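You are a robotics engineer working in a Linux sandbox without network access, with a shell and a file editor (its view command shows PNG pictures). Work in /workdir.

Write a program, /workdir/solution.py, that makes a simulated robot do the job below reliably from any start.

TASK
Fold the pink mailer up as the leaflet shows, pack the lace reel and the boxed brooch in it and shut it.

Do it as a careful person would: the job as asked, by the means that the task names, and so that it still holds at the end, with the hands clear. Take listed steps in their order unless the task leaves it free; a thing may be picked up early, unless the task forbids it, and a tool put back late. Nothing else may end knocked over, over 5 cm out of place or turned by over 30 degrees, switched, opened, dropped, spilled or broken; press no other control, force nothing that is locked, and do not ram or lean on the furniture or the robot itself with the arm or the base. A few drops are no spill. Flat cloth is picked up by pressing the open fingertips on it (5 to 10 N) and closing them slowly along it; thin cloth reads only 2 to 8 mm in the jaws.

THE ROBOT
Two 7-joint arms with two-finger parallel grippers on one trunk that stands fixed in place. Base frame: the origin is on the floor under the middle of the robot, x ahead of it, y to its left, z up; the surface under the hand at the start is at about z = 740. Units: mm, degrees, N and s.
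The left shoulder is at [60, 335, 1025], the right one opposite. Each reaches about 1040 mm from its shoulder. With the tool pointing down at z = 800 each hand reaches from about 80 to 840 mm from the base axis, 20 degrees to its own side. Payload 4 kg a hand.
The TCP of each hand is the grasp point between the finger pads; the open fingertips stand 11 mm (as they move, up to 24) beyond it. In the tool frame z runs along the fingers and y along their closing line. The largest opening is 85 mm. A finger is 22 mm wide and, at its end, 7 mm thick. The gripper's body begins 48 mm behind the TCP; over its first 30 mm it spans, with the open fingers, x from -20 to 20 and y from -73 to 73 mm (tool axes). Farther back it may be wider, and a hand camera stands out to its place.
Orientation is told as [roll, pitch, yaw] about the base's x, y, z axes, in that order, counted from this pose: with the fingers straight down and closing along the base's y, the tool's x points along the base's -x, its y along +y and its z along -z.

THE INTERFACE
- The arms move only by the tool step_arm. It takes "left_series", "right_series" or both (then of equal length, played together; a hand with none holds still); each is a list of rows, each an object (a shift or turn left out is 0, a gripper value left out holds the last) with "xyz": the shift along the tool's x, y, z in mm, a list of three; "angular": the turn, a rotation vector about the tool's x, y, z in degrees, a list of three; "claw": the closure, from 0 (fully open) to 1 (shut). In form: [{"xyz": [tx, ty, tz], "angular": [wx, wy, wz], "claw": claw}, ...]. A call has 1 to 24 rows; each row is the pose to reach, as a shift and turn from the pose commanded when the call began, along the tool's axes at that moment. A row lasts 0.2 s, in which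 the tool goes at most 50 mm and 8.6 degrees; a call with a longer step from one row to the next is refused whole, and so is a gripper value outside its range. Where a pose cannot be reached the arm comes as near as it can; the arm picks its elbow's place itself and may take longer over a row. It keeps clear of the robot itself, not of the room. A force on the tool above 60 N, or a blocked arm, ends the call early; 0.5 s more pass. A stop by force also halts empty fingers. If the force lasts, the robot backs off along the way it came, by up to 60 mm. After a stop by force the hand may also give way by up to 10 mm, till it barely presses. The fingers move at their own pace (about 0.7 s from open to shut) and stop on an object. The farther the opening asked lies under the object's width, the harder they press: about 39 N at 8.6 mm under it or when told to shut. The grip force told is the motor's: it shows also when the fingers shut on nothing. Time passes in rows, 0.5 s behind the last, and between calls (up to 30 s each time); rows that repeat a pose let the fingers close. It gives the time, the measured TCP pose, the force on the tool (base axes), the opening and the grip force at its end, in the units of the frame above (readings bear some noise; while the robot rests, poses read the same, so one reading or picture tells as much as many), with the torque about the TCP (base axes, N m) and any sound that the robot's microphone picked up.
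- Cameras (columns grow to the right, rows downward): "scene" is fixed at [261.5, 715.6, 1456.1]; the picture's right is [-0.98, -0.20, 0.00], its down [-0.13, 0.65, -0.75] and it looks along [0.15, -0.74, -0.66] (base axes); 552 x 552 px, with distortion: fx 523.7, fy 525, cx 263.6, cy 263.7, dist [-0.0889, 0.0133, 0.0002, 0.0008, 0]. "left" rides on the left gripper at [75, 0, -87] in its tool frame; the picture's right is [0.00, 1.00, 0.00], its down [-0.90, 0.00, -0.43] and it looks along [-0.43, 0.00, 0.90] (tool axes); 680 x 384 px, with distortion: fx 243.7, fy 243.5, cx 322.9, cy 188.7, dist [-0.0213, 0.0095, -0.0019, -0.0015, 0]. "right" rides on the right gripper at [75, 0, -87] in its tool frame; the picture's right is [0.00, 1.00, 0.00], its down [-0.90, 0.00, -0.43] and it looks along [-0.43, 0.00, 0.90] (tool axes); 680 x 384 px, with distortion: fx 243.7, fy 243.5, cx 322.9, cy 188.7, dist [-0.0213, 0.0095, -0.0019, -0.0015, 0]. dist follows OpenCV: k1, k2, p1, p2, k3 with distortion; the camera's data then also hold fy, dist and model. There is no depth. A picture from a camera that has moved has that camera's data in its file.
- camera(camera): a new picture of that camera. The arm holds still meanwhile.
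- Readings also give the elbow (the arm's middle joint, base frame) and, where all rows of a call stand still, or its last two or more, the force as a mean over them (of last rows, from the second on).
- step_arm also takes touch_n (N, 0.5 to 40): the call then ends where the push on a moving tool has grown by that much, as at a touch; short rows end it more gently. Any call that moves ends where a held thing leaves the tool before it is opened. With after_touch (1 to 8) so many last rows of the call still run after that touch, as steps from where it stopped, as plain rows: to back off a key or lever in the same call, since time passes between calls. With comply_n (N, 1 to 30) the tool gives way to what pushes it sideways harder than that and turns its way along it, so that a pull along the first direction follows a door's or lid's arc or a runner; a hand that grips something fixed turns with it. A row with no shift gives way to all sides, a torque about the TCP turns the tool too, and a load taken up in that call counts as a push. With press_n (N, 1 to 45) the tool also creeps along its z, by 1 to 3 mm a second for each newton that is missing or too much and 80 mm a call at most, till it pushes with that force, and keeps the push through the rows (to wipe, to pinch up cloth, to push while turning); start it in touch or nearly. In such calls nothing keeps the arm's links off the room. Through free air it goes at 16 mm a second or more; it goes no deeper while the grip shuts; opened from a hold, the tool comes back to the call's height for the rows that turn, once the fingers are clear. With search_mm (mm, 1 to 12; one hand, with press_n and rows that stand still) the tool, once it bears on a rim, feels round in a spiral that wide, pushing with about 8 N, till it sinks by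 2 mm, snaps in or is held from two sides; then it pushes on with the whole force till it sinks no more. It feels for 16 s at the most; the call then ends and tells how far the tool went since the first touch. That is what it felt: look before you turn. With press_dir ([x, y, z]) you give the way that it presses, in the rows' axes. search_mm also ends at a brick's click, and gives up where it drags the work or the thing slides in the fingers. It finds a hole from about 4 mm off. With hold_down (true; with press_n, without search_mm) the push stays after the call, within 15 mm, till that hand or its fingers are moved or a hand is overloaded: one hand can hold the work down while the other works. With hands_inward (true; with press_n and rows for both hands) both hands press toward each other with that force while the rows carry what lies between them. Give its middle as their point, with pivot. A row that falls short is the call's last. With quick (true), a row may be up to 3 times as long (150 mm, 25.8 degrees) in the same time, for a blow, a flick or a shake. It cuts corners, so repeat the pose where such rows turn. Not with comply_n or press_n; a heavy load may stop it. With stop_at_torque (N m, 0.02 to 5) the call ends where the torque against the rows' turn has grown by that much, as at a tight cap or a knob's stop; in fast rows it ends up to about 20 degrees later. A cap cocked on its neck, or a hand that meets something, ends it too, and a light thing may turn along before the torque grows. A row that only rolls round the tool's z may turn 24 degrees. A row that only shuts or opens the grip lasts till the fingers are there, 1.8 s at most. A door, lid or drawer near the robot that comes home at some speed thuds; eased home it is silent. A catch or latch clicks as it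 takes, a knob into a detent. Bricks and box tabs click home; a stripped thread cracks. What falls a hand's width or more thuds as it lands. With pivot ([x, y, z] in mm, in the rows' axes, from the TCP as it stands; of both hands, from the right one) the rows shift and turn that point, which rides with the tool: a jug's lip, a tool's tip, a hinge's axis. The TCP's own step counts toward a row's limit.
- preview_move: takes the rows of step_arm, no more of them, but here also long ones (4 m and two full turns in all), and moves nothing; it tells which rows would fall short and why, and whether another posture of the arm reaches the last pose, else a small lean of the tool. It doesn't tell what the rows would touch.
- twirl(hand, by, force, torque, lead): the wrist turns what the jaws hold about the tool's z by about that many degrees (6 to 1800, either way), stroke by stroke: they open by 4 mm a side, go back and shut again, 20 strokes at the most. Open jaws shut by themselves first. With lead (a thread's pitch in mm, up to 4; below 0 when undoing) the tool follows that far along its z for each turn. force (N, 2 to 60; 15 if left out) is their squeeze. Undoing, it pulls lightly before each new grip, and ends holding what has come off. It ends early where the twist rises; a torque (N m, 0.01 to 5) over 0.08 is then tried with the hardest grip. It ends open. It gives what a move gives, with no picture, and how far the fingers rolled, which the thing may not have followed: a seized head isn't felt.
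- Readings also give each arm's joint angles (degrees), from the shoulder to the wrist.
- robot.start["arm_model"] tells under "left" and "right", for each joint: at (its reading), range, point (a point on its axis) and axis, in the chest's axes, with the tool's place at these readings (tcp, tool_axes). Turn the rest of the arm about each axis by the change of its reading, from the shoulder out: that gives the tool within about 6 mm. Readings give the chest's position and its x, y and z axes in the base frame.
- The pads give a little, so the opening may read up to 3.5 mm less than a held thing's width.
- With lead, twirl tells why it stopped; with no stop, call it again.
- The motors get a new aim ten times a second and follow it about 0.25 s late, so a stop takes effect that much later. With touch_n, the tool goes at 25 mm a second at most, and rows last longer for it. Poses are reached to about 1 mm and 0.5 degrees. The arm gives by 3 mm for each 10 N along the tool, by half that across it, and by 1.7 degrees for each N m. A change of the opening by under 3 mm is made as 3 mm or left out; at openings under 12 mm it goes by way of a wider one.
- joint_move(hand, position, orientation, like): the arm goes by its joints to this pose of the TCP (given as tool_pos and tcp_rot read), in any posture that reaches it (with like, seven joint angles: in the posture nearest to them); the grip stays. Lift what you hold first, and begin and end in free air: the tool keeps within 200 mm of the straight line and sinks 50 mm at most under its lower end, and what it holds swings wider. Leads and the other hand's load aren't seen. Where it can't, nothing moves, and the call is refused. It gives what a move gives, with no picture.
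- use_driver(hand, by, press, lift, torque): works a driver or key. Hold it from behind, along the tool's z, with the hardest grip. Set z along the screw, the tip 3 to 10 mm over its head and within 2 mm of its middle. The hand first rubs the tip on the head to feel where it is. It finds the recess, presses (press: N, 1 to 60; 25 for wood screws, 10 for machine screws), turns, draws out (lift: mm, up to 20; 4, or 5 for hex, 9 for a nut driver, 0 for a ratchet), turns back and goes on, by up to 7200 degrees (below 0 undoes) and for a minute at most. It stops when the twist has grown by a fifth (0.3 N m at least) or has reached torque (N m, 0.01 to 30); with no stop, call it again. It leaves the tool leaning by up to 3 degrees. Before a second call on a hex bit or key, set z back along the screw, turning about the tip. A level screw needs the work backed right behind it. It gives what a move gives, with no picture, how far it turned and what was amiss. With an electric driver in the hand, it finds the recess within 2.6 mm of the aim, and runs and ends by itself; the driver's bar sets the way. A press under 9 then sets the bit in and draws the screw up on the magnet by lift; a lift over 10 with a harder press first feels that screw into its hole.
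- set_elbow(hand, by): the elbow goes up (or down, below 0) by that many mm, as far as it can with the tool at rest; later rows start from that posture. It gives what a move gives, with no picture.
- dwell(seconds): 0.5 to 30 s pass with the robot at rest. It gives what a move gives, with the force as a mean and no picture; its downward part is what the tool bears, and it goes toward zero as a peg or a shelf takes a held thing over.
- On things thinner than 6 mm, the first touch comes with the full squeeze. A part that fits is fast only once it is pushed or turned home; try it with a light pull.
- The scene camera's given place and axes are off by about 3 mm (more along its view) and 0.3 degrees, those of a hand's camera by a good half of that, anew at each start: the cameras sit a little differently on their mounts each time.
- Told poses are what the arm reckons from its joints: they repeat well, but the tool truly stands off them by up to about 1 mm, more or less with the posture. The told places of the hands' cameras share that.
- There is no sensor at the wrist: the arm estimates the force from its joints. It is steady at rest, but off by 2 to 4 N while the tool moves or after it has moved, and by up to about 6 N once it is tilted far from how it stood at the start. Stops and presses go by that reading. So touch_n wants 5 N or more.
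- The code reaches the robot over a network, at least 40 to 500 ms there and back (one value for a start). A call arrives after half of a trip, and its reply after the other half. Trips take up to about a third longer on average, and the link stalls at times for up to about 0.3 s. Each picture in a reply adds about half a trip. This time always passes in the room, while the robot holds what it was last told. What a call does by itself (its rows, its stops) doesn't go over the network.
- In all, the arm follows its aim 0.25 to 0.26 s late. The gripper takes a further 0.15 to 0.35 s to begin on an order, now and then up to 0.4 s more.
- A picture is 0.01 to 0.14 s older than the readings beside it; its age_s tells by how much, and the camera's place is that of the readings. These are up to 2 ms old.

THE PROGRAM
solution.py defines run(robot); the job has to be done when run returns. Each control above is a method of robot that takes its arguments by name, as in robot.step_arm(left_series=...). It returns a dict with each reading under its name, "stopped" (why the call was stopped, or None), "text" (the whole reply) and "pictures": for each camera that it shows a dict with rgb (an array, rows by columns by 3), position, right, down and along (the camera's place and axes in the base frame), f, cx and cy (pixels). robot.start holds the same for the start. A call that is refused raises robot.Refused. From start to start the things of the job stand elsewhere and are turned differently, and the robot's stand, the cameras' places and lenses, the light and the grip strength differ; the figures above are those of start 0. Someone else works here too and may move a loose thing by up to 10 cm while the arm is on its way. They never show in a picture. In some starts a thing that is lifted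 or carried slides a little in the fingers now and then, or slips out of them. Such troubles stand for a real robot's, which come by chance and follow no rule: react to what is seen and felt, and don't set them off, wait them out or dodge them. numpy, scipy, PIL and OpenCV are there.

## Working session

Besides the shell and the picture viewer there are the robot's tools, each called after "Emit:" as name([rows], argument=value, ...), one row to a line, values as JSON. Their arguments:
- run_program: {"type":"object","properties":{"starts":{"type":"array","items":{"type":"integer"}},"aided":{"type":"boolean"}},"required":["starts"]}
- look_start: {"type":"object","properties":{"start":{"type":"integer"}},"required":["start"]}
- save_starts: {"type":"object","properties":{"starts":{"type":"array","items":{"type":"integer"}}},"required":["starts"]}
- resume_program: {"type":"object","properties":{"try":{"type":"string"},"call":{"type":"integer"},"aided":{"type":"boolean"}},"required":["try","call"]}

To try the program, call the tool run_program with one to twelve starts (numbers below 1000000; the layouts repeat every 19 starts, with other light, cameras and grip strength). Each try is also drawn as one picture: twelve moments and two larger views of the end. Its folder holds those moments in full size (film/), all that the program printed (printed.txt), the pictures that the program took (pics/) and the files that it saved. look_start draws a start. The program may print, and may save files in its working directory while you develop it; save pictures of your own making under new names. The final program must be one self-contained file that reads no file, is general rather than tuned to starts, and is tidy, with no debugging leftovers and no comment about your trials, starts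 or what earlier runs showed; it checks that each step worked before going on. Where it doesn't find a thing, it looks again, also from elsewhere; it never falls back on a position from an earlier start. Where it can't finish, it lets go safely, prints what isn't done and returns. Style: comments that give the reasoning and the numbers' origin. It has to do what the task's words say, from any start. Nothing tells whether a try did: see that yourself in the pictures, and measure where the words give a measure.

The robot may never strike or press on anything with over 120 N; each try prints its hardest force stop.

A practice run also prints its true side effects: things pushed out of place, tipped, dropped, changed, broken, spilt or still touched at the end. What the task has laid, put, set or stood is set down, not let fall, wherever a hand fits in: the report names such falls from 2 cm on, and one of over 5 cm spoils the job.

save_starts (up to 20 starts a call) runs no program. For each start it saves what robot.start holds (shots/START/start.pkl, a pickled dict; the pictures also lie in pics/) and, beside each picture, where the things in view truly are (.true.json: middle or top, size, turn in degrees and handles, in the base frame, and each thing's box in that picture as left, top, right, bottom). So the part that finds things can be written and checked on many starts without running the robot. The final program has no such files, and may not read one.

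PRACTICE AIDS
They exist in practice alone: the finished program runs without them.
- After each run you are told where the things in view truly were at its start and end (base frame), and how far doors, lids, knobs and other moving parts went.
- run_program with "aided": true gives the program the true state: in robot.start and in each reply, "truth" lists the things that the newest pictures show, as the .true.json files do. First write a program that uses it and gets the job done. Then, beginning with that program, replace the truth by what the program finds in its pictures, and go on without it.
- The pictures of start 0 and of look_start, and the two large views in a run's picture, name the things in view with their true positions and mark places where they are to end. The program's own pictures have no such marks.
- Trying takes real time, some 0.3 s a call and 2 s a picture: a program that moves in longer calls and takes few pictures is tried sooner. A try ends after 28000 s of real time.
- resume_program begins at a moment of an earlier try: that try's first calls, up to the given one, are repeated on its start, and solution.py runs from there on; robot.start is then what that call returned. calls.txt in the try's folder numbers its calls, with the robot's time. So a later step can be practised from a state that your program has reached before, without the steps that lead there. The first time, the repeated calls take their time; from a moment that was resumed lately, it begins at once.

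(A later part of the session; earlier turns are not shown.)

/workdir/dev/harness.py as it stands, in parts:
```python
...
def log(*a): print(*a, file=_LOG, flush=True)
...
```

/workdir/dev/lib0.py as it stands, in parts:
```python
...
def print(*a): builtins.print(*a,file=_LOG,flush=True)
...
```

```bash
cd /workdir && dev/S 080; grep -h -E "blank x-e|card " runs/080*/log.txt; cat > dev/M <<'E'
#!/usr/bin/env python3
"""margins of the checks over the logs of these runs"""
import sys,glob,re,collections
import numpy as np
R=collections.defaultdict(list)
for a in sys.argv[1:]:
  for d in sorted(glob.glob('/workdir/runs/%s*'%a)):
    try: L=open(d+'/log.txt').read().splitlines()
    except Exception: continue
    fn=''
    for l in L:
        m=re.match(r'\d+ t\d+ (\w+):(\d+)',l)
        if m:
            fn=m.group(1)
            for h,fx,fy,fz,g in re.findall(r' ([lr]) F(-?\d+),(-?\d+),(-?\d+) e\d+ g(-?\d+)',l):
                if fn=='swing_flap' and 'be=1' in l or fn=='swing_flap' and ('fe=1' in l or 'lw=1' in l): R['swing load'].append((np.linalg.norm([int(fx),int(fy),int(fz)]),d))
                if fn in('roll_side','hold_wing') and 0<int(g)<20: R[fn+' gap'].append((int(g),d))
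        if l.startswith('   sight') or l.startswith('   creases'):
            for k,v,t in re.findall(r'(\w+) (-?\d+)\((-?\w+)\)',l):
                k=k[1:] if len(k)==3 else k
                R['%s %s'%(fn,k)].append((int(v),d))
            m=re.search(r' n(\d+)',l)
            if m: R['%s n'%fn].append((int(m.group(1)),d))
        m=re.match(r' +fit (\w+) ([\d.]+)',l)
        if m: R['%s fit %s'%(fn,m.group(1))].append((100*float(m.group(2)),d))
for k in sorted(R):
    v=sorted(R[k]); x=[round(a) for a,_ in v]; print('%-26s n%-3d'%(k,len(v)),x[:3],x[len(x)//2],x[-3:],v[0][1][-11:],v[-1][1][-11:])
E
chmod +x dev/M; dev/M 06 070 072 080
```

```text
# 080_start51
  sights -0,1,0/352 -0,2,0/177 -0,3,-0/141 -1,2,0/176 -1,1,0/116 -0,1,-0/141 -1,1,1/177 0,0,-0/97 -0,2,1/92 -0,0,1/171 -2,2,-0/146
  30 t79 take_posture:625 l F0,0,0 e1 g0 J[  8  21 -37  83  13  80 134] r F-3,0,0 e0 g0
  47 t122 take_posture:625 l F-1,0,2 e1 g0 J[ 34  11  25 102 142 -68 -40] r F-4,-3,30 e8 g0
  grip z28.9 G25
  !! first_roll did not work
  !! second_roll did not work
  163 t329 take_posture:625 l F-1,3,2 e2 g0 r F0,-2,2 e1 g0 J[  0  48  46 118 112 -88  -8]
  193 t383 swing:1415 l F1,2,7 e3 g6 r F-3,-1,0 e1 g0 [453 -62 -1 t0] l=62 tf=108
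      lace reel true [20.1 25.7 12. ] -155.0 0 
      boxed brooch true [ -8.8 -33.3  12. ] 88.0 0 
  ALL DONE bw=91 fw=89 l=92 lbe=90 lfe=89 liw=90 llw=103 low=90 lwt=89 rbe=90 rfe=89 riw=85 rlw=94 row=90 rwt=94 tf=88
# 080_start59
  sights -0,-0,0/384 -0,-1,0/169 -0,2,-0/148 0,0,0/173 0,-1,0/116 0,-1,0/143 -0,1,1/193 1,0,0/97 0,1,1/106 0,0,1/196 -0,0,-0/180
  25 t68 take_posture:625 l F-2,0,0 e0 g0 J[  8  10 -39  96   7  76 132] r F1,-1,-2 e0 g0
  57 t159 take_posture:625 l F0,-5,-1 e1 g0 J[ 16   2   1 111 147 -63 -46] r F0,-4,30 e8 g0 [348 -52 -3 t0]
  grip z30.3 G17
  94 t239 take_posture:625 l F1,-5,19 e5 g3 r F0,-1,-1 e0 g30 J[ 31  12  43 102 142 -79 -22] [427 -56 0 t0]
  !! first_roll did not work
  110 t271 take_posture:625 l F-1,-6,-2 e4 g0 J[ 11  42  35 129 102 -74 -12] r F-1,-1,11 e4 g3
  198 t434 swing:1415 l F5,-8,7 e2 g6 r F-1,0,-1 e1 g0 [433 -54 0 t0] l=62 tf=109
      lace reel true [20.6 24.4 12. ] 94.0 0 
      boxed brooch true [-10.4 -34.2  12. ] -1.0 0 
  ALL DONE bw=91 fw=89 l=92 lbe=90 lfe=89 liw=89 llw=103 low=90 lwt=90 rbe=90 rfe=89 riw=85 rlw=94 row=90 rwt=94 tf=88
   blank x-e 111.0 yaw -35.3 [-1.3  2.9 -0.3] 
   blank x-e 70.2 yaw -21.4 [-1.3  0.9  0.6] 
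   blank x-e 70.0 yaw -22.0 [-1.4  2.   0. ] 
   blank x-e 77.6 yaw -2.8 [-2.9  2.4  0.2] 
   blank x-e 79.3 yaw -3.3 [-1.2  1.9 -0.3] 
   blank x-e 80.8 yaw -2.6 [-2.8  2.6  0.4] 
   card 1.00 [115.  77.  76.] table [136. 149. 142.]
   card 1.00 [113.  78.  77.] table [161. 177. 164.]
   card 0.00 [113. 122. 110.] table [127. 140. 126.]
   blank x-e 208.9 yaw -47.7 [-2.2 -2.9  0.3] 
   blank x-e 128.7 yaw -4.5 [-1.3 -0.6 -0.5] 
   blank x-e 128.4 yaw -4.5 [-1.5 -0.6 -0.5] 
   blank x-e 141.0 yaw -2.8 [ 0.1 -0.1  0.2] 
   card 1.00 [114.  77.  79.] table [122. 141. 135.]
   card 1.00 [106.  75.  78.] table [149. 167. 161.]
   card 0.00 [129. 140. 134.] table [153. 171. 164.]
change_hands fe            n21  [-38, -37, -36] -35 [-33, -33, -33] /061_start4 080_start51
change_hands n             n21  [92, 106, 108] 116 [128, 129, 142] 069_start13 062_start28
crease_back bw             n21  [37, 37, 37] 37 [39, 40, 40] /061_start3 064_start35
crease_back fw             n21  [-2, 0, 0] 0 [2, 4, 5] /061_start4 062_start35
crease_back l              n21  [-2, -2, -2] 0 [1, 1, 1] 062_start35 080_start51
crease_back n              n21  [245, 257, 319] 354 [385, 386, 392] 062_start35 /069_start7
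crease_on_ta bw            n9   [0, 0, 0] 0 [40, 40, 41] 066_start21 080_start59
crease_on_ta fw            n3   [42, 43, 44] 43 [42, 43, 44] 080_start59 068_start21
crease_on_ta l             n3   [2, 2, 2] 2 [2, 2, 2] 068_start21 080_start59
crease_on_ta n             n9   [342, 373, 375] 416 [498, 501, 509] 067_start21 067_start21
fold_ears be               n43  [81, 81, 82] 83 [84, 84, 84] /061_start3 080_start59
fold_ears fe               n43  [83, 83, 83] 84 [84, 84, 84] 062_start28 080_start59
fold_ears fw               n43  [79, 79, 80] 82 [92, 92, 92] 064_start35 070_start16
fold_ears n                n43  [100, 107, 111] 151 [189, 195, 198] 069_start13 062_start28
fold_front bw              n23  [36, 36, 36] 38 [39, 39, 39] 062_start19 080_start59
fold_front fw              n23  [88, 89, 92] 97 [99, 99, 100] 064_start35 080_start51
fold_front n               n23  [112, 142, 146] 178 [201, 202, 202] /066_start8 070_start16
fold_wing lw               n17  [96, 96, 96] 96 [96, 96, 96] /061_start3 /070_start7
hold_lid l                 n12  [0, 0, 1] 2 [2, 2, 2] 069_start13 080_start59
hold_lid n                 n12  [151, 166, 168] 192 [204, 212, 223] 069_start13 062_start28
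hold_wing gap              n38  [6, 6, 6] 6 [6, 6, 6] /061_start3 080_start59
let_go_of_bo l             n21  [0, 1, 1] 2 [3, 3, 3] 069_start13 /066_start8
let_go_of_bo n             n21  [136, 140, 168] 188 [207, 208, 213] /066_start6 070_start16
let_go_of_bo ow            n42  [88, 88, 88] 89 [90, 91, 91] 062_start28 069_start13
move_in fw                 n23  [87, 89, 90] 91 [95, 95, 97] 064_start35 /066_start8
move_in l                  n23  [-1, -1, 0] 2 [3, 3, 3] 062_start19 070_start10
move_in n                  n23  [110, 113, 114] 137 [149, 155, 156] /066_start6 062_start19
pack fit round             n20  [87, 87, 87] 91 [92, 92, 92] 065_start17 /070_start7
pack fit square            n20  [88, 89, 90] 91 [92, 92, 92] 062_start19 065_start31
pick_up fit round          n63  [44, 44, 44] 84 [87, 87, 88] 064_start35 062_start28
pick_up fit square         n56  [42, 42, 42] 81 [85, 86, 86] 065_start24 069_start13
pick_up n                  n4   [92, 97, 97] 97 [97, 97, 106] 080_start51 080_start59
raise_side iw              n43  [-7, -5, -5] -2 [1, 1, 4] 062_start28 /061_start4
raise_side ow              n43  [45, 46, 46] 46 [47, 47, 47] 062_start28 065_start31
raise_side wt              n43  [37, 41, 42] 46 [47, 48, 48] /061_start4 062_start33
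roll_side gap              n53  [9, 9, 9] 9 [17, 18, 18] /061_start4 080_start51
shut_lid l                 n20  [90, 90, 90] 90 [90, 90, 90] /061_start3 080_start59
shut_lid n                 n20  [146, 159, 166] 190 [209, 214, 219] 080_start51 062_start19
swing load                 n128 [0, 1, 1] 3 [9, 20, 20] 062_start28 /066_start8
take_posture l             n7   [0, 1, 2] 2 [2, 3, 3] /061_start4 /069_start2
take_posture n             n7   [171, 179, 187] 193 [197, 215, 232] 080_start51 070_start16
```

```bash
cd /workdir && for d in 080_start51 080_start59; do awk '/first_raise done/,/first_roll done/' runs/$d/log.txt | cut -c1-150; done; awk '/second_raise done/,/second_roll done/' runs/080_start51/log.txt | cut -c1-150; grep -c "roll did not" runs/06*/log.txt runs/07*/log.txt | grep -v ":0"
```

```text
== first_raise done; call 75; frame [447.  -61.5  -0.5] err [-1.   2.5  0.5]
76 t175 roll_side:1145 r F-1,-1,2 e1 g0 [448 -64 -1 t0]   
77 t178 roll_side:1147 r F1,-1,0 e1 g50  row=45  
78 t180 roll_side:1149 r F0,-4,2 e1 g51  fw=86 riw=4 row=90 rwt=58  
79 t183 roll_side:1151 r F-1,-2,-1 e9 g38 [447 -64 -1 t0] riw=36 rwt=99  STOP stopped in row 7 (right hand): the held thing left the tool; the command
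80 t184 roll_side:1151 r F-2,-4,5 e3 g33 [448 -64 -1 t0] riw=50  
81 t187 roll_side:1152 r F1,1,8 e3 g18  rbe=89 riw=88 rwt=81  
82 t188 roll_side:1154 r F-1,0,1 e0 g30 [448 -65 -1 t0] rfe=85 riw=45 row=51 rwt=55  
!! first_roll did not work
83 t192 roll_side:1145 r F-1,0,0 e1 g0    
84 t195 roll_side:1147 r F0,1,1 e1 g50 [449 -65 0 t0]   
85 t197 roll_side:1149 r F0,-5,1 e1 g51 [448 -65 0 t0] rbe=91 rfe=90 row=90  
86 t200 roll_side:1151 r F-1,0,3 e6 g40 [448 -65 -1 t0] riw=62 rwt=76  STOP stopped in row 7 (right hand): the held thing left the tool; the commanded
87 t201 roll_side:1151 r F-1,-4,4 e3 g32  riw=68 rwt=83  
88 t203 roll_side:1152 r F-1,-4,8 e4 g9 [448 -64 -1 t0] riw=110 rwt=70  
89 t204 roll_side:1154 r F1,1,0 e0 g30 [448 -65 -1 t0] rbe=90 riw=100 rwt=79  
90 t206 roll_side:1156 r F-2,-1,3 e1 g0 [449 -65 -1 t0]   
91 t208 roll_side:1157 r F-2,2,13 e6 g0 z89.1 G24  riw=85 rwt=95 HEARD click 
92 t209 roll_side:1160 r F0,0,4 e5 g0 [449 -65 0 t0]   
== first_roll done; call 92; frame [447.  -61.5  -0.5] err [-2.   3.5 -0.5]
== first_raise done; call 85; frame [427.1 -52.9  -0.5] err [1.1 2.1 0.5]
86 t214 roll_side:1145 r F0,-1,-1 e1 g0    
87 t217 roll_side:1147 r F1,0,0 e1 g50  row=45  
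88 t219 roll_side:1149 r F0,-3,0 e1 g50  riw=4 row=90 rwt=59  
89 t222 roll_side:1151 r F2,0,-1 e2 g35 J[ 22  35 -20 125  65  23  80] [427 -55 -1 t0] riw=46 rwt=99  STOP stopped in row 8 (right hand): the held thi
90 t223 roll_side:1151 r F0,-1,2 e1 g35 J[ 22  35 -20 125  65  23  80]    
91 t225 roll_side:1152 r F1,2,3 e2 g17 J[ 21  34 -19 126  68  20  79] [427 -55 0 t0] riw=94 rwt=77  
92 t227 roll_side:1154 r F2,0,-2 e0 g30 J[ 13  26 -33 125  50  31  95]  riw=99 rwt=80  
93 t229 bend_wrist:696 r F2,0,-2 e0 g30 J[-23   5 -50 104  12  60 148]   HEARD click 
94 t239 take_posture:625 l F1,-5,19 e5 g3 r F0,-1,-1 e0 g30 J[ 31  12  43 102 142 -79 -22] [427 -56 0 t0]   
!! first_roll did not work
95 t241 roll_side:1145 r F0,-1,-2 e0 g0    
96 t244 roll_side:1147 r F-1,-1,-1 e0 g51    
97 t246 roll_side:1149 r F1,-3,-3 e0 g51    
98 t250 roll_side:1151 r F1,-4,0 e2 g34 [427 -55 -1 t0] riw=96 rwt=83  
99 t252 roll_side:1152 r F2,-5,2 e3 g10  lbe=1  
100 t254 roll_side:1154 r F1,0,-1 e0 g30    
101 t255 roll_side:1156 r F1,1,0 e1 g0    
102 t257 roll_side:1157 r F1,2,13 e7 g0 z88.8 G18  riw=85 rwt=95  
103 t258 roll_side:1160 r F3,0,0 e6 g0    
== first_roll done; call 103; frame [427.1 -52.9  -0.5] err [0.1 2.1 0.5]
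== second_raise done; call 114; frame [446.7 -63.4  -0.2] err [-1.3  1.6 -0.2]
115 t250 roll_side:1145 l F0,2,1 e2 g0    
116 t253 roll_side:1147 l F0,3,2 e1 g50  low=44  
117 t255 roll_side:1149 l F-1,4,2 e1 g50  lfe=90 liw=4 low=90 lwt=56  
118 t258 roll_side:1151 l F-1,0,4 e3 g33 [448 -64 0 t0] liw=50 lwt=99  
119 t260 roll_side:1152 l F2,-4,6 e5 g17  liw=91 lwt=79  
120 t262 roll_side:1154 l F0,1,1 e1 g30  liw=94 lwt=76  
!! second_roll did not work
121 t266 roll_side:1145 l F-1,2,1 e1 g0  lfe=87 liw=50 lwt=53  
122 t269 roll_side:1147 l F-1,2,2 e1 g50  low=50  
123 t271 roll_side:1149 l F0,4,0 e0 g50  lfe=89 low=88  
124 t274 roll_side:1151 l F0,2,0 e1 g32  liw=72 low=90 lwt=79  
125 t276 roll_side:1152 l F-2,1,6 e2 g9 [449 -64 -1 t0] liw=110 lwt=70  
126 t278 roll_side:1154 l F-2,-1,2 e0 g30  liw=103 lwt=76  
127 t279 roll_side:1156 l F0,0,2 e1 g0    
128 t281 roll_side:1157 l F-2,0,14 e4 g0 z91.1 G20  liw=91 lwt=88 HEARD click 
129 t282 roll_side:1160 l F0,-1,0 e6 g0    
== second_roll done; call 129; frame [446.7 -63.4  -0.2] err [-2.3  0.6  0.8]
runs/061_start4/log.txt:1
runs/062_start35/log.txt:4
runs/064_start35/log.txt:1
runs/065_start24/log.txt:1
runs/065_start31/log.txt:1
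runs/074_start42/log.txt:2
```

Emit:
run_program(starts=[48,53,57,58,62,66,68,69], aided=true)

```text
start 48: the program ran to its end; ended at 382 s after 186 calls; force stops 0; side effects: none; picture: runs/081_start48/film.png
truly, at the start (base frame, mm): pink mailer middle [441.0, -13.0, 741.0], turned -85.0 degrees; lace reel middle [442.0, 272.0, 749.0], turned -13.0 degrees; pink mailer inside top [445.0, -12.0, 743.0], turned -85.0 degrees; boxed brooch middle [518.0, -357.0, 749.0], turned 141.0 degrees; pink mailer right inner wall middle [457.0, -196.0, 741.0], turned to -0.0 degrees (shut 90.0, open 0.0); pink mailer right wall top middle [455.0, -162.0, 741.0], turned to -0.0 degrees (shut 90.0, open 0.0); pink mailer right outer wall middle [451.0, -127.0, 741.0], turned to -0.0 degrees (shut 90.0, open 0.0); pink mailer right back ear middle [532.0, -108.0, 741.0], turned to 0.0 degrees (shut 90.0, open 0.0); pink mailer right front ear middle [369.0, -122.0, 741.0], turned to -0.0 degrees (shut 90.0, open 0.0); pink mailer right lid wing middle [613.0, -93.0, 741.0], turned to 0.0 degrees (shut 90.0, open 0.0); pink mailer back wall middle [524.0, -6.0, 741.0], turned to -0.0 degrees (shut 90.0, open 0.0); pink mailer left wall top middle [428.0, 136.0, 741.0], turned to -0.0 degrees (shut 90.0, open 0.0); pink mailer left outer wall middle [431.0, 102.0, 741.0], turned to -0.0 degrees (shut 90.0, open 0.0); pink mailer left inner wall middle [425.0, 170.0, 741.0], turned to -0.0 degrees (shut 90.0, open 0.0); pink mailer left back ear middle [514.0, 96.0, 741.0], turned to 0.0 degrees (shut 90.0, open 0.0); pink mailer left front ear middle [351.0, 82.0, 741.0], turned to -0.0 degrees (shut 90.0, open 0.0)
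truly, at the end (base frame, mm): pink mailer left wall top middle [451.0, 46.0, 804.0], turned to 94.1 degrees (shut 90.0, open 0.0); pink mailer right wall top middle [447.0, -114.0, 804.0], turned to 94.3 degrees (shut 90.0, open 0.0); pink mailer left outer wall middle [451.0, 50.0, 773.0], turned to 89.6 degrees (shut 90.0, open 0.0); pink mailer right outer wall middle [447.0, -117.0, 773.0], turned to 89.6 degrees (shut 90.0, open 0.0); pink mailer left lid wing middle [452.0, 33.0, 780.0], turned to 103.2 degrees (shut 90.0, open 0.0); pink mailer right lid wing middle [449.0, -105.0, 779.0], turned to 93.4 degrees (shut 90.0, open 0.0); pink mailer right inner wall middle [447.0, -110.0, 773.0], turned to 85.1 degrees (shut 90.0, open 0.0); pink mailer lid middle [449.0, -34.0, 802.0], turned to 91.5 degrees (shut 90.0, open 0.0); pink mailer front wall middle [397.0, -33.0, 773.0], turned to 89.2 degrees (shut 90.0, open 0.0); pink mailer tuck flap middle [400.0, -33.0, 772.0], turned to 88.1 degrees (shut 90.0, open 0.0); pink mailer back wall middle [500.0, -35.0, 773.0], turned to 91.1 degrees (shut 90.0, open 0.0)
truly, parts that move: pink mailer right inner wall turns from 90 (shut) to 0 (open) degrees: -0 at the start, -0 to 110.4 on the way, 85.1 at the end; pink mailer right wall top turns from 90 (shut) to 0 (open) degrees: -0 at the start, -0 to 99.3 on the way, 94.3 at the end; pink mailer right outer wall turns from 90 (shut) to 0 (open) degrees: -0 at the start, -0 to 90.4 on the way, 89.6 at the end; pink mailer right back ear turns from 90 (shut) to 0 (open) degrees: 0 at the start, 0 to 159.9 on the way, 89.5 at the end; pink mailer right front ear turns from 90 (shut) to 0 (open) degrees: -0 at the start, -38.9 to 158.8 on the way, 89.4 at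 the end; pink mailer right lid wing turns from 90 (shut) to 0 (open) degrees: 0 at the start, 0 to 168.3 on the way, 93.4 at the end; pink mailer back wall turns from 90 (shut) to 0 (open) degrees: -0 at the start, -0 to 91.2 on the way, 91.1 at the end; pink mailer left wall top turns from 90 (shut) to 0 (open) degrees: -0 at the start, -0 to 99.2 on the way, 94.1 at the end

start 53: the program ran to its end; ended at 446 s after 183 calls; force stops 0; side effects: none; picture: runs/081_start53/film.png
truly, at the start (base frame, mm): pink mailer middle [471.0, -109.0, 741.0], turned -88.0 degrees; lace reel middle [468.0, 169.0, 749.0], turned -29.0 degrees; pink mailer inside top [475.0, -109.0, 743.0], turned -88.0 degrees; boxed brooch middle [509.0, -442.0, 749.0], turned -168.0 degrees; pink mailer left inner wall middle [465.0, 75.0, 741.0], turned to -0.0 degrees (shut 90.0, open 0.0); pink mailer left wall top middle [466.0, 41.0, 741.0], turned to -0.0 degrees (shut 90.0, open 0.0); pink mailer left back ear middle [549.0, -3.0, 741.0], turned to 0.0 degrees (shut 90.0, open 0.0); pink mailer left outer wall middle [467.0, 6.0, 741.0], turned to -0.0 degrees (shut 90.0, open 0.0); pink mailer left lid wing middle [632.0, -8.0, 741.0], turned to 0.0 degrees (shut 90.0, open 0.0); pink mailer left front ear middle [386.0, -9.0, 741.0], turned to -0.0 degrees (shut 90.0, open 0.0); pink mailer back wall middle [554.0, -106.0, 741.0], turned to -0.0 degrees (shut 90.0, open 0.0); pink mailer lid middle [636.0, -103.0, 741.0], turned to -0.0 degrees (shut 90.0, open 0.0); pink mailer right inner wall middle [478.0, -292.0, 741.0], turned to -0.0 degrees (shut 90.0, open 0.0); pink mailer front wall middle [389.0, -112.0, 741.0], turned to 0.0 degrees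 (shut 90.0, open 0.0); pink mailer right wall top middle [477.0, -259.0, 741.0], turned to -0.0 degrees (shut 90.0, open 0.0); pink mailer tuck flap middle [713.0, -100.0, 741.0], turned to -0.0 degrees (shut 90.0, open 0.0)
truly, at the end (base frame, mm): pink mailer left wall top middle [455.0, -59.0, 804.0], turned to 94.1 degrees (shut 90.0, open 0.0); pink mailer right wall top middle [451.0, -219.0, 804.0], turned to 94.2 degrees (shut 90.0, open 0.0); pink mailer left outer wall middle [455.0, -56.0, 773.0], turned to 89.6 degrees (shut 90.0, open 0.0); pink mailer right outer wall middle [451.0, -223.0, 773.0], turned to 89.6 degrees (shut 90.0, open 0.0); pink mailer left lid wing middle [456.0, -72.0, 780.0], turned to 103.3 degrees (shut 90.0, open 0.0); pink mailer right lid wing middle [453.0, -210.0, 779.0], turned to 93.8 degrees (shut 90.0, open 0.0); pink mailer right inner wall middle [451.0, -215.0, 773.0], turned to 85.1 degrees (shut 90.0, open 0.0); pink mailer lid middle [453.0, -139.0, 802.0], turned to 91.5 degrees (shut 90.0, open 0.0); pink mailer front wall middle [401.0, -138.0, 773.0], turned to 89.2 degrees (shut 90.0, open 0.0); pink mailer tuck flap middle [404.0, -138.0, 772.0], turned to 88.1 degrees (shut 90.0, open 0.0); pink mailer back wall middle [504.0, -140.0, 773.0], turned to 91.1 degrees (shut 90.0, open 0.0)
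truly, parts that move: pink mailer left inner wall turns from 90 (shut) to 0 (open) degrees: -0 at the start, -0 to 111.5 on the way, 85.2 at the end; pink mailer left wall top turns from 90 (shut) to 0 (open) degrees: -0 at the start, -0 to 99.2 on the way, 94.1 at the end; pink mailer left back ear turns from 90 (shut) to 0 (open) degrees: 0 at the start, -0.9 to 163 on the way, 89.5 at the end; pink mailer left outer wall turns from 90 (shut) to 0 (open) degrees: -0 at the start, -0 to 90.4 on the way, 89.6 at the end; pink mailer left lid wing turns from 90 (shut) to 0 (open) degrees: 0 at the start, 0 to 172 on the way, 103.3 at the end; pink mailer left front ear turns from 90 (shut) to 0 (open) degrees: -0 at the start, -38.6 to 162 on the way, 89.4 at the end; pink mailer back wall turns from 90 (shut) to 0 (open) degrees: -0 at the start, -0 to 91.2 on the way, 91.1 at the end; pink mailer lid turns from 90 (shut) to 0 (open) degrees: -0 at the start, -0 to 91.5 on the way, 91.5 at the end

start 57: the program ran to its end; ended at 395 s after 195 calls; force stops 0; side effects: none; picture: runs/081_start57/film.png
truly, at the start (base frame, mm): pink mailer middle [376.0, -24.0, 741.0], turned -91.0 degrees; lace reel middle [366.0, 316.0, 749.0], turned -76.0 degrees; pink mailer inside top [380.0, -24.0, 743.0], turned -91.0 degrees; boxed brooch middle [426.0, -339.0, 749.0], turned 124.0 degrees; pink mailer left inner wall middle [379.0, 159.0, 741.0], turned to -0.0 degrees (shut 90.0, open 0.0); pink mailer left back ear middle [459.0, 77.0, 741.0], turned to 0.0 degrees (shut 90.0, open 0.0); pink mailer left wall top middle [378.0, 125.0, 741.0], turned to -0.0 degrees (shut 90.0, open 0.0); pink mailer left lid wing middle [542.0,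 68.0, 741.0], turned to 0.0 degrees (shut 90.0, open 0.0); pink mailer left outer wall middle [378.0, 91.0, 741.0], turned to -0.0 degrees (shut 90.0, open 0.0); pink mailer right inner wall middle [372.0, -208.0, 741.0], turned to -0.0 degrees (shut 90.0, open 0.0); pink mailer right wall top middle [373.0, -174.0, 741.0], turned to -0.0 degrees (shut 90.0, open 0.0); pink mailer right outer wall middle [374.0, -139.0, 741.0], turned to -0.0 degrees (shut 90.0, open 0.0); pink mailer right back ear middle [455.0, -128.0, 741.0], turned to 0.0 degrees (shut 90.0, open 0.0); pink mailer right front ear middle [292.0, -125.0, 741.0], turned to -0.0 degrees (shut 90.0, open 0.0); pink mailer right lid wing middle [538.0, -122.0, 741.0], turned to 0.0 degrees (shut 90.0, open 0.0); pink mailer left front ear middle [296.0, 80.0, 741.0], turned to -0.0 degrees (shut 90.0, open 0.0)
truly, at the end (base frame, mm): pink mailer right wall top middle [427.0, -74.0, 804.0], turned to 93.7 degrees (shut 90.0, open 0.0); pink mailer left wall top middle [430.0, 86.0, 804.0], turned to 94.8 degrees (shut 90.0, open 0.0); pink mailer right outer wall middle [427.0, -77.0, 773.0], turned to 89.6 degrees (shut 90.0, open 0.0); pink mailer left outer wall middle [431.0, 90.0, 773.0], turned to 89.6 degrees (shut 90.0, open 0.0); pink mailer right lid wing middle [429.0, -64.0, 779.0], turned to 95.8 degrees (shut 90.0, open 0.0); pink mailer right inner wall middle [427.0, -70.0, 773.0], turned to 85.7 degrees (shut 90.0, open 0.0); pink mailer left lid wing middle [432.0, 73.0, 780.0], turned to 103.3 degrees (shut 90.0, open 0.0); pink mailer lid middle [429.0, 6.0, 802.0], turned to 91.5 degrees (shut 90.0, open 0.0); pink mailer front wall middle [377.0, 7.0, 773.0], turned to 89.2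 degrees (shut 90.0, open 0.0); pink mailer tuck flap middle [380.0, 7.0, 772.0], turned to 88.1 degrees (shut 90.0, open 0.0); pink mailer back wall middle [480.0, 5.0, 773.0], turned to 91.2 degrees (shut 90.0, open 0.0)
truly, parts that move: pink mailer left inner wall turns from 90 (shut) to 0 (open) degrees: -0 at the start, -0 to 109.6 on the way, 84.6 at the end; pink mailer left back ear turns from 90 (shut) to 0 (open) degrees: 0 at the start, -0.8 to 163.6 on the way, 89.5 at the end; pink mailer left wall top turns from 90 (shut) to 0 (open) degrees: -0 at the start, -0.1 to 98.5 on the way, 94.8 at the end; pink mailer left lid wing turns from 90 (shut) to 0 (open) degrees: 0 at the start, 0 to 172 on the way, 103.3 at the end; pink mailer left outer wall turns from 90 (shut) to 0 (open) degrees: -0 at the start, -0 to 90.3 on the way, 89.6 at the end; pink mailer right inner wall turns from 90 (shut) to 0 (open) degrees: -0 at the start, -0 to 99.8 on the way, 85.7 at the end; pink mailer right wall top turns from 90 (shut) to 0 (open) degrees: -0 at the start, -0 to 99.3 on the way, 93.7 at the end; pink mailer right outer wall turns from 90 (shut) to 0 (open) degrees: -0 at the start, -0 to 90.4 on the way, 89.6 at the end

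start 58: the program ran to its end; ended at 369 s after 184 calls; force stops 0; side effects: none; picture: runs/081_start58/film.png
truly, at the start (base frame, mm): pink mailer middle [472.0, 30.0, 741.0], turned -93.0 degrees; lace reel middle [445.0, 295.0, 749.0], turned -7.0 degrees; pink mailer inside top [476.0, 30.0, 743.0], turned -93.0 degrees; boxed brooch middle [456.0, -354.0, 749.0], turned 83.0 degrees; pink mailer left inner wall middle [482.0, 214.0, 741.0], turned to -0.0 degrees (shut 90.0, open 0.0); pink mailer left wall top middle [480.0, 180.0, 741.0], turned to -0.0 degrees (shut 90.0, open 0.0); pink mailer left outer wall middle [478.0, 145.0, 741.0], turned to -0.0 degrees (shut 90.0, open 0.0); pink mailer left back ear middle [559.0, 128.0, 741.0], turned to 0.0 degrees (shut 90.0, open 0.0); pink mailer left front ear middle [396.0, 137.0, 741.0], turned to -0.0 degrees (shut 90.0, open 0.0); pink mailer right inner wall middle [462.0, -153.0, 741.0], turned to -0.0 degrees (shut 90.0, open 0.0); pink mailer right wall top middle [464.0, -120.0, 741.0], turned to -0.0 degrees (shut 90.0, open 0.0); pink mailer right outer wall middle [466.0, -85.0, 741.0], turned to -0.0 degrees (shut 90.0, open 0.0); pink mailer left lid wing middle [641.0, 116.0, 741.0], turned to 0.0 degrees (shut 90.0, open 0.0); pink mailer right back ear middle [548.0, -77.0, 741.0], turned to 0.0 degrees (shut 90.0, open 0.0); pink mailer back wall middle [555.0, 26.0, 741.0], turned to -0.0 degrees (shut 90.0, open 0.0); pink mailer front wall middle [389.0, 35.0, 741.0], turned to 0.0 degrees (shut 90.0, open 0.0)
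truly, at the end (base frame, mm): pink mailer left wall top middle [435.0, 67.0, 804.0], turned to 90.4 degrees (shut 90.0, open 0.0); pink mailer right wall top middle [433.0, -94.0, 804.0], turned to 92.9 degrees (shut 90.0, open 0.0); pink mailer left outer wall middle [435.0, 70.0, 773.0], turned to 89.6 degrees (shut 90.0, open 0.0); pink mailer right outer wall middle [433.0, -97.0, 773.0], turned to 89.6 degrees (shut 90.0, open 0.0); pink mailer right lid wing middle [435.0, -84.0, 779.0], turned to 92.7 degrees (shut 90.0, open 0.0); pink mailer left inner wall middle [435.0, 63.0, 774.0], turned to 88.9 degrees (shut 90.0, open 0.0); pink mailer right inner wall middle [433.0, -90.0, 774.0], turned to 86.5 degrees (shut 90.0, open 0.0); pink mailer left lid wing middle [437.0, 53.0, 780.0], turned to 103.3 degrees (shut 90.0, open 0.0); pink mailer lid middle [435.0, -13.0, 802.0], turned to 91.5 degrees (shut 90.0, open 0.0); pink mailer front wall middle [382.0, -13.0, 773.0], turned to 89.2 degrees (shut 90.0, open 0.0); pink mailer tuck flap middle [385.0, -13.0, 772.0], turned to 88.1 degrees (shut 90.0, open 0.0); pink mailer back wall middle [485.0, -14.0, 773.0], turned to 91.2 degrees (shut 90.0, open 0.0)
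truly, parts that move: pink mailer left inner wall turns from 90 (shut) to 0 (open) degrees: -0 at the start, -0 to 109.7 on the way, 88.9 at the end; pink mailer left wall top turns from 90 (shut) to 0 (open) degrees: -0 at the start, -0 to 99.4 on the way, 90.4 at the end; pink mailer left outer wall turns from 90 (shut) to 0 (open) degrees: -0 at the start, -0 to 90.4 on the way, 89.6 at the end; pink mailer left back ear turns from 90 (shut) to 0 (open) degrees: 0 at the start, -0.3 to 161.1 on the way, 89.5 at the end; pink mailer left front ear turns from 90 (shut) to 0 (open) degrees: -0 at the start, -39.5 to 166.1 on the way, 89.4 at the end; pink mailer right inner wall turns from 90 (shut) to 0 (open) degrees: -0 at the start, -0 to 109.7 on the way, 86.5 at the end; pink mailer right wall top turns from 90 (shut) to 0 (open) degrees: -0 at the start, -0 to 99.1 on the way, 92.9 at the end; pink mailer right outer wall turns from 90 (shut) to 0 (open) degrees: -0 at the start, -0 to 90.4 on the way, 89.6 at the end

start 62: the program ran to its end; ended at 421 s after 183 calls; force stops 0; side effects: none; picture: runs/081_start62/film.png
truly, at the start (base frame, mm): pink mailer middle [477.0, -24.0, 741.0], turned -52.0 degrees; lace reel middle [390.0, 309.0, 749.0], turned 139.0 degrees; pink mailer inside top [480.0, -21.0, 743.0], turned -52.0 degrees; boxed brooch middle [442.0, -300.0, 749.0], turned -93.0 degrees; pink mailer right front ear middle [476.0, -155.0, 741.0], turned to -0.0 degrees (shut 90.0, open 0.0); pink mailer right wall top middle [569.0, -141.0, 741.0], turned to -0.0 degrees (shut 90.0, open 0.0); pink mailer right inner wall middle [590.0, -168.0, 741.0], turned to -0.0 degrees (shut 90.0, open 0.0); pink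 mailer right outer wall middle [548.0, -114.0, 741.0], turned to -0.0 degrees (shut 90.0, open 0.0); pink mailer front wall middle [412.0, -75.0, 741.0], turned to 0.0 degrees (shut 90.0, open 0.0); pink mailer left lid wing middle [547.0, 153.0, 741.0], turned to 0.0 degrees (shut 90.0, open 0.0); pink mailer right back ear middle [604.0, -54.0, 741.0], turned to 0.0 degrees (shut 90.0, open 0.0); pink mailer left back ear middle [477.0, 107.0, 741.0], turned to 0.0 degrees (shut 90.0, open 0.0); pink mailer left inner wall middle [363.0, 121.0, 741.0], turned to -0.0 degrees (shut 90.0, open 0.0); pink mailer left wall top middle [384.0, 94.0, 741.0], turned to -0.0 degrees (shut 90.0, open 0.0); pink mailer back wall middle [542.0, 28.0, 741.0], turned to -0.0 degrees (shut 90.0, open 0.0); pink mailer left outer wall middle [406.0, 67.0, 741.0], turned to -0.0 degrees (shut 90.0, open 0.0)
truly, at the end (base frame, mm): pink mailer left wall top middle [425.0, 92.0, 805.0], turned to 88.6 degrees (shut 90.0, open 0.0); pink mailer right wall top middle [427.0, -68.0, 804.0], turned to 94.5 degrees (shut 90.0, open 0.0); pink mailer left outer wall middle [425.0, 95.0, 773.0], turned to 89.6 degrees (shut 90.0, open 0.0); pink mailer right outer wall middle [427.0, -72.0, 773.0], turned to 89.6 degrees (shut 90.0, open 0.0); pink mailer right lid wing middle [428.0, -59.0, 779.0], turned to 93.2 degrees (shut 90.0, open 0.0); pink mailer left lid wing middle [427.0, 79.0, 780.0], turned to 103.3 degrees (shut 90.0, open 0.0); pink mailer right inner wall middle [427.0, -65.0, 773.0], turned to 84.8 degrees (shut 90.0, open 0.0); pink mailer lid middle [426.0, 12.0, 802.0], turned to 91.5 degrees (shut 90.0, open 0.0); pink mailer front wall middle [374.0, 11.0,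 773.0], turned to 89.2 degrees (shut 90.0, open 0.0); pink mailer tuck flap middle [377.0, 11.0, 772.0], turned to 88.1 degrees (shut 90.0, open 0.0); pink mailer back wall middle [477.0, 12.0, 773.0], turned to 91.2 degrees (shut 90.0, open 0.0)
truly, parts that move: pink mailer right front ear turns from 90 (shut) to 0 (open) degrees: -0 at the start, -39.6 to 165.1 on the way, 89.4 at the end; pink mailer right wall top turns from 90 (shut) to 0 (open) degrees: -0 at the start, -0.1 to 99.5 on the way, 94.5 at the end; pink mailer right inner wall turns from 90 (shut) to 0 (open) degrees: -0 at the start, -0 to 110.1 on the way, 84.8 at the end; pink mailer right outer wall turns from 90 (shut) to 0 (open) degrees: -0 at the start, -0 to 90.4 on the way, 89.6 at the end; pink mailer front wall turns from 90 (shut) to 0 (open) degrees: 0 at the start, -0.1 to 142.4 on the way, 89.2 at the end; pink mailer left lid wing turns from 90 (shut) to 0 (open) degrees: 0 at the start, 0 to 172 on the way, 103.3 at the end; pink mailer right back ear turns from 90 (shut) to 0 (open) degrees: 0 at the start, -0.2 to 158.8 on the way, 89.5 at the end; pink mailer left back ear turns from 90 (shut) to 0 (open) degrees: 0 at the start, 0 to 161.2 on the way, 89.5 at the end

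start 66: the program ran to its end; ended at 410 s after 188 calls; force stops 0; side effects: none; picture: runs/081_start66/film.png
truly, at the start (base frame, mm): pink mailer middle [370.0, -171.0, 741.0], turned -86.0 degrees; lace reel middle [332.0, 230.0, 749.0], turned -20.0 degrees; pink mailer inside top [374.0, -171.0, 743.0], turned -86.0 degrees; boxed brooch middle [375.0, -455.0, 749.0], turned -81.0 degrees; pink mailer left wall top middle [360.0, -22.0, 741.0], turned to -0.0 degrees (shut 90.0, open 0.0); pink mailer left outer wall middle [362.0, -57.0, 741.0], turned to -0.0 degrees (shut 90.0, open 0.0); pink mailer left inner wall middle [357.0, 12.0, 741.0], turned to -0.0 degrees (shut 90.0, open 0.0); pink mailer right inner wall middle [383.0, -355.0, 741.0], turned to -0.0 degrees (shut 90.0, open 0.0); pink mailer left back ear middle [444.0, -63.0, 741.0], turned to 0.0 degrees (shut 90.0, open 0.0); pink mailer left front ear middle [282.0, -75.0, 741.0], turned to -0.0 degrees (shut 90.0, open 0.0); pink mailer right wall top middle [381.0, -321.0, 741.0], turned to -0.0 degrees (shut 90.0, open 0.0); pink mailer right outer wall middle [379.0, -286.0, 741.0], turned to -0.0 degrees (shut 90.0, open 0.0); pink mailer right back ear middle [459.0, -268.0, 741.0], turned to 0.0 degrees (shut 90.0, open 0.0); pink mailer left lid wing middle [527.0, -65.0, 741.0], turned to 0.0 degrees (shut 90.0, open 0.0); pink mailer back wall middle [453.0, -165.0, 741.0], turned to -0.0 degrees (shut 90.0, open 0.0); pink mailer front wall middle [288.0, -177.0, 741.0], turned to 0.0 degrees (shut 90.0, open 0.0)
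truly, at the end (base frame, mm): pink mailer middle [429.0, -77.0, 741.0], turned -92.0 degrees; pink mailer right wall top middle [427.0, -157.0, 804.0], turned to 94.1 degrees (shut 90.0, open 0.0); pink mailer left wall top middle [432.0, 3.0, 804.0], turned to 94.1 degrees (shut 90.0, open 0.0); pink mailer right outer wall middle [427.0, -161.0, 773.0], turned to 89.6 degrees (shut 90.0, open 0.0); pink mailer left outer wall middle [432.0, 6.0, 773.0], turned to 89.6 degrees (shut 90.0, open 0.0); pink mailer right lid wing middle [429.0, -147.0, 779.0], turned to 95.4 degrees (shut 90.0, open 0.0); pink mailer right inner wall middle [427.0, -154.0, 773.0], turned to 85.2 degrees (shut 90.0, open 0.0); pink mailer left inner wall middle [431.0, -1.0, 773.0], turned to 85.2 degrees (shut 90.0, open 0.0); pink mailer left lid wing middle [433.0, -11.0, 780.0], turned to 103.3 degrees (shut 90.0, open 0.0); pink mailer lid middle [430.0, -77.0, 802.0], turned to 91.5 degrees (shut 90.0, open 0.0); pink mailer front wall middle [377.0, -76.0, 773.0], turned to 89.2 degrees (shut 90.0, open 0.0); pink mailer tuck flap middle [380.0, -76.0, 772.0], turned to 88.1 degrees (shut 90.0, open 0.0); pink mailer back wall middle [480.0, -79.0, 773.0], turned to 91.2 degrees (shut 90.0, open 0.0)
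truly, parts that move: pink mailer left wall top turns from 90 (shut) to 0 (open) degrees: -0 at the start, -0.1 to 99.4 on the way, 94.1 at the end; pink mailer left outer wall turns from 90 (shut) to 0 (open) degrees: -0 at the start, -0 to 90.4 on the way, 89.6 at the end; pink mailer left inner wall turns from 90 (shut) to 0 (open) degrees: -0 at the start, -0 to 110.9 on the way, 85.2 at the end; pink mailer right inner wall turns from 90 (shut) to 0 (open) degrees: -0 at the start, -0 to 110.8 on the way, 85.2 at the end; pink mailer left back ear turns from 90 (shut) to 0 (open) degrees: 0 at the start, -0.5 to 159.2 on the way, 89.5 at the end; pink mailer left front ear turns from 90 (shut) to 0 (open) degrees: -0 at the start, -39.1 to 165.8 on the way, 89.4 at the end; pink mailer right wall top turns from 90 (shut) to 0 (open) degrees: -0 at the start, -0 to 99.3 on the way, 94.1 at the end; pink mailer right outer wall turns from 90 (shut) to 0 (open) degrees: -0 at the start, -0.1 to 90.4 on the way, 89.6 at the end

start 68: the program ran to its end; ended at 401 s after 196 calls; force stops 0; side effects: none; picture: runs/081_start68/film.png
truly, at the start (base frame, mm): pink mailer middle [477.0, 93.0, 741.0], turned -88.0 degrees; lace reel middle [453.0, 445.0, 749.0], turned -85.0 degrees; pink mailer inside top [481.0, 93.0, 743.0], turned -88.0 degrees; boxed brooch middle [526.0, -248.0, 749.0], turned -107.0 degrees; pink mailer right wall top middle [481.0, -57.0, 741.0], turned to -0.0 degrees (shut 90.0, open 0.0); pink mailer right outer wall middle [480.0, -22.0, 741.0], turned to -0.0 degrees (shut 90.0, open 0.0); pink mailer right inner wall middle [482.0, -91.0, 741.0], turned to -0.0 degrees (shut 90.0, open 0.0); pink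 mailer right front ear middle [398.0, -12.0, 741.0], turned to -0.0 degrees (shut 90.0, open 0.0); pink mailer right back ear middle [561.0, -7.0, 741.0], turned to 0.0 degrees (shut 90.0, open 0.0); pink mailer front wall middle [394.0, 91.0, 741.0], turned to 0.0 degrees (shut 90.0, open 0.0); pink mailer back wall middle [560.0, 96.0, 741.0], turned to -0.0 degrees (shut 90.0, open 0.0); pink mailer right lid wing middle [644.0, 3.0, 741.0], turned to 0.0 degrees (shut 90.0, open 0.0); pink mailer left inner wall middle [471.0, 277.0, 741.0], turned to -0.0 degrees (shut 90.0, open 0.0); pink mailer left wall top middle [472.0, 243.0, 741.0], turned to -0.0 degrees (shut 90.0, open 0.0); pink mailer left outer wall middle [473.0, 208.0, 741.0], turned to -0.0 degrees (shut 90.0, open 0.0); pink mailer left back ear middle [555.0, 198.0, 741.0], turned to 0.0 degrees (shut 90.0, open 0.0)
truly, at the end (base frame, mm): pink mailer left wall top middle [449.0, 162.0, 804.0], turned to 93.9 degrees (shut 90.0, open 0.0); pink mailer right wall top middle [452.0, 1.0, 804.0], turned to 94.4 degrees (shut 90.0, open 0.0); pink mailer right outer wall middle [452.0, -2.0, 773.0], turned to 89.6 degrees (shut 90.0, open 0.0); pink mailer left outer wall middle [449.0, 165.0, 773.0], turned to 89.6 degrees (shut 90.0, open 0.0); pink mailer right lid wing middle [454.0, 11.0, 779.0], turned to 93.2 degrees (shut 90.0, open 0.0); pink mailer right inner wall middle [452.0, 5.0, 773.0], turned to 85.0 degrees (shut 90.0, open 0.0); pink mailer left lid wing middle [451.0, 148.0, 780.0], turned to 103.3 degrees (shut 90.0, open 0.0); pink mailer lid middle [451.0, 81.0, 802.0], turned to 91.5 degrees (shut 90.0, open 0.0); pink mailer front wall middle [399.0, 80.0, 773.0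], turned to 89.2 degrees (shut 90.0, open 0.0); pink mailer tuck flap middle [402.0, 80.0, 772.0], turned to 88.1 degrees (shut 90.0, open 0.0); pink mailer back wall middle [501.0, 82.0, 773.0], turned to 91.2 degrees (shut 90.0, open 0.0)
truly, parts that move: pink mailer right wall top turns from 90 (shut) to 0 (open) degrees: -0 at the start, -0 to 99.2 on the way, 94.4 at the end; pink mailer right outer wall turns from 90 (shut) to 0 (open) degrees: -0 at the start, -0 to 90.4 on the way, 89.6 at the end; pink mailer right inner wall turns from 90 (shut) to 0 (open) degrees: -0 at the start, -0 to 109.2 on the way, 85 at the end; pink mailer right front ear turns from 90 (shut) to 0 (open) degrees: -0 at the start, -38.7 to 167.1 on the way, 89.4 at the end; pink mailer right back ear turns from 90 (shut) to 0 (open) degrees: 0 at the start, -0.6 to 160.9 on the way, 89.5 at the end; pink mailer front wall turns from 90 (shut) to 0 (open) degrees: 0 at the start, 0 to 142.1 on the way, 89.2 at the end; pink mailer back wall turns from 90 (shut) to 0 (open) degrees: -0 at the start, -0 to 91.2 on the way, 91.2 at the end; pink mailer right lid wing turns from 90 (shut) to 0 (open) degrees: 0 at the start, -0.6 to 168 on the way, 93.2 at the end

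start 69: the program ran to its end; ended at 388 s after 187 calls; force stops 0; side effects: none; picture: runs/081_start69/film.png
truly, at the start (base frame, mm): pink mailer middle [390.0, -80.0, 741.0], turned -104.0 degrees; lace reel middle [410.0, 203.0, 749.0], turned -142.0 degrees; pink mailer inside top [394.0, -81.0, 743.0], turned -104.0 degrees; boxed brooch middle [384.0, -476.0, 749.0], turned -106.0 degrees; pink mailer left inner wall middle [434.0, 98.0, 741.0], turned to -0.0 degrees (shut 90.0, open 0.0); pink mailer left wall top middle [426.0, 65.0, 741.0], turned to -0.0 degrees (shut 90.0, open 0.0); pink mailer left back ear middle [494.0, 0.0, 741.0], turned to 0.0 degrees (shut 90.0, open 0.0); pink mailer left outer wall middle [418.0, 32.0, 741.0], turned to -0.0 degrees (shut 90.0, open 0.0); pink mailer left lid wing middle [572.0, -28.0, 741.0], turned to 0.0 degrees (shut 90.0, open 0.0); pink mailer left front ear middle [336.0, 39.0, 741.0], turned to -0.0 degrees (shut 90.0, open 0.0); pink mailer back wall middle [470.0, -100.0, 741.0], turned to -0.0 degrees (shut 90.0, open 0.0); pink mailer lid middle [549.0, -120.0, 741.0], turned to -0.0 degrees (shut 90.0, open 0.0); pink mailer tuck flap middle [625.0, -139.0, 741.0], turned to -0.0 degrees (shut 90.0, open 0.0); pink mailer right inner wall middle [345.0, -258.0, 741.0], turned to -0.0 degrees (shut 90.0, open 0.0); pink mailer front wall middle [310.0, -60.0, 741.0], turned to 0.0 degrees (shut 90.0, open 0.0); pink mailer right lid wing middle [526.0, -212.0, 741.0], turned to 0.0 degrees (shut 90.0, open 0.0)
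truly, at the end (base frame, mm): pink mailer middle [426.0, -107.0, 741.0], turned -91.0 degrees; pink mailer right wall top middle [424.0, -187.0, 804.0], turned to 94.3 degrees (shut 90.0, open 0.0); pink mailer left wall top middle [428.0, -27.0, 804.0], turned to 92.8 degrees (shut 90.0, open 0.0); pink mailer right outer wall middle [424.0, -190.0, 773.0], turned to 89.6 degrees (shut 90.0, open 0.0); pink mailer left outer wall middle [428.0, -23.0, 773.0], turned to 89.6 degrees (shut 90.0, open 0.0); pink mailer right lid wing middle [426.0, -177.0, 779.0], turned to 94.2 degrees (shut 90.0, open 0.0); pink mailer right inner wall middle [424.0, -183.0, 773.0], turned to 85.0 degrees (shut 90.0, open 0.0); pink mailer left lid wing middle [429.0, -40.0, 780.0], turned to 103.3 degrees (shut 90.0, open 0.0); pink mailer lid middle [426.0, -107.0, 802.0], turned to 91.5 degrees (shut 90.0, open 0.0); pink mailer front wall middle [374.0, -106.0, 773.0], turned to 89.2 degrees (shut 90.0, open 0.0); pink mailer tuck flap middle [377.0, -106.0, 772.0], turned to 88.1 degrees (shut 90.0, open 0.0); pink mailer back wall middle [477.0, -108.0, 773.0], turned to 91.1 degrees (shut 90.0, open 0.0)
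truly, parts that move: pink mailer left inner wall turns from 90 (shut) to 0 (open) degrees: -0 at the start, -0 to 110.6 on the way, 86.5 at the end; pink mailer left wall top turns from 90 (shut) to 0 (open) degrees: -0 at the start, -0 to 98.7 on the way, 92.8 at the end; pink mailer left back ear turns from 90 (shut) to 0 (open) degrees: 0 at the start, -0.8 to 161.7 on the way, 89.5 at the end; pink mailer left outer wall turns from 90 (shut) to 0 (open) degrees: -0 at the start, -0 to 90.4 on the way, 89.6 at the end; pink mailer left lid wing turns from 90 (shut) to 0 (open) degrees: 0 at the start, 0 to 172 on the way, 103.3 at the end; pink mailer left front ear turns from 90 (shut) to 0 (open) degrees: -0 at the start, -39.8 to 163.4 on the way, 89.4 at the end; pink mailer back wall turns from 90 (shut) to 0 (open) degrees: -0 at the start, -0 to 91.2 on the way, 91.1 at the end; pink mailer lid turns from 90 (shut) to 0 (open) degrees: -0 at the start, -0 to 91.5 on the way, 91.5 at the end
```

```bash
cd /workdir; dev/S 081 | grep -v -E "take_posture|sights|swing:"; grep -h -E "blank x-e" runs/081*/log.txt | awk '{printf "%s/%s ",$3,$5}'
```

```text
# 081_start48
  grip z27.8 G26
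      lace reel true [22.6 25.4 12. ] -14.0 0 
      boxed brooch true [ -9.5 -31.2  12. ] 178.0 0 
  ALL DONE bw=91 fw=89 l=92 lbe=90 lfe=89 liw=85 llw=103 low=90 lwt=94 rbe=90 rfe=89 riw=85 rlw=93 row=90 rwt=94 tf=88
# 081_start53
  grip z29.2 G25
      lace reel true [19.2 24.7 12. ] -29.0 0 
      boxed brooch true [ -8.8 -34.3  12. ] 179.0 0 
  ALL DONE bw=91 fw=89 l=92 lbe=90 lfe=89 liw=85 llw=103 low=90 lwt=94 rbe=90 rfe=89 riw=85 rlw=94 row=90 rwt=94 tf=88
# 081_start57
  grip z28.6 G16
  !! first_roll did not work
  !! pack_reel did not work
      lace reel true [18.6 25.3 12. ] -146.0 0 
      boxed brooch true [ -9.4 -33.2  12. ] 179.0 0 
  ALL DONE bw=91 fw=89 l=92 lbe=90 lfe=89 liw=85 llw=103 low=90 lwt=95 rbe=90 rfe=89 riw=86 rlw=96 row=90 rwt=94 tf=88
# 081_start58
  grip z25.6 G31
      lace reel true [19.6 25.3 12. ] -9.0 0 
      boxed brooch true [-10.4 -36.2  12. ] 90.0 0 
  ALL DONE bw=91 fw=89 l=92 lbe=90 lfe=89 liw=89 llw=103 low=90 lwt=90 rbe=90 rfe=89 riw=86 rlw=93 row=90 rwt=93 tf=88
# 081_start62
  grip z25.3 G35
      lace reel true [24. 13. 12.] 97.0 0 
      boxed brooch true [-10. -35.  12.] -89.0 0 
  ALL DONE bw=91 fw=89 l=92 lbe=90 lfe=89 liw=91 llw=103 low=90 lwt=89 rbe=90 rfe=89 riw=85 rlw=93 row=90 rwt=94 tf=88
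# 081_start66
  grip z26.3 G31
  !! first_roll did not work
      lace reel true [19.  27.7 12. ] -66.0 0 
      boxed brooch true [ -7.8 -33.3  12. ] -92.0 0 
  ALL DONE bw=91 fw=89 l=92 lbe=90 lfe=89 liw=85 llw=103 low=90 lwt=94 rbe=90 rfe=89 riw=85 rlw=95 row=90 rwt=94 tf=88
# 081_start68
  grip z26.8 G18
  !! first_roll did not work
  !! second_roll did not work
      lace reel true [19.5 26.7 12. ] -83.0 0 
      boxed brooch true [-10.6 -33.8  12. ] -88.0 0 
  ALL DONE bw=91 fw=89 l=92 lbe=90 lfe=89 liw=86 llw=103 low=90 lwt=94 rbe=90 rfe=89 riw=85 rlw=93 row=90 rwt=94 tf=88
# 081_start69
  grip z25.6 G32
      lace reel true [19.5 27.3 12. ] -143.0 0 
      boxed brooch true [ -9.5 -30.2  12. ] -91.0 0 
  ALL DONE bw=91 fw=89 l=92 lbe=90 lfe=89 liw=86 llw=103 low=90 lwt=93 rbe=90 rfe=89 riw=85 rlw=94 row=90 rwt=94 tf=88
109.8/4.9 82.7/-0.9 140.2/1.9 87.3/-2.2 142.5/-1.1 90.2/-5.1 188.3/-3.0 90.0/-2.7 193.3/38.2 81.0/-1.9 138.1/3.9 89.1/-3.9 145.6/2.0 87.3/2.7 108.0/-14.1 89.7/-3.4 
```

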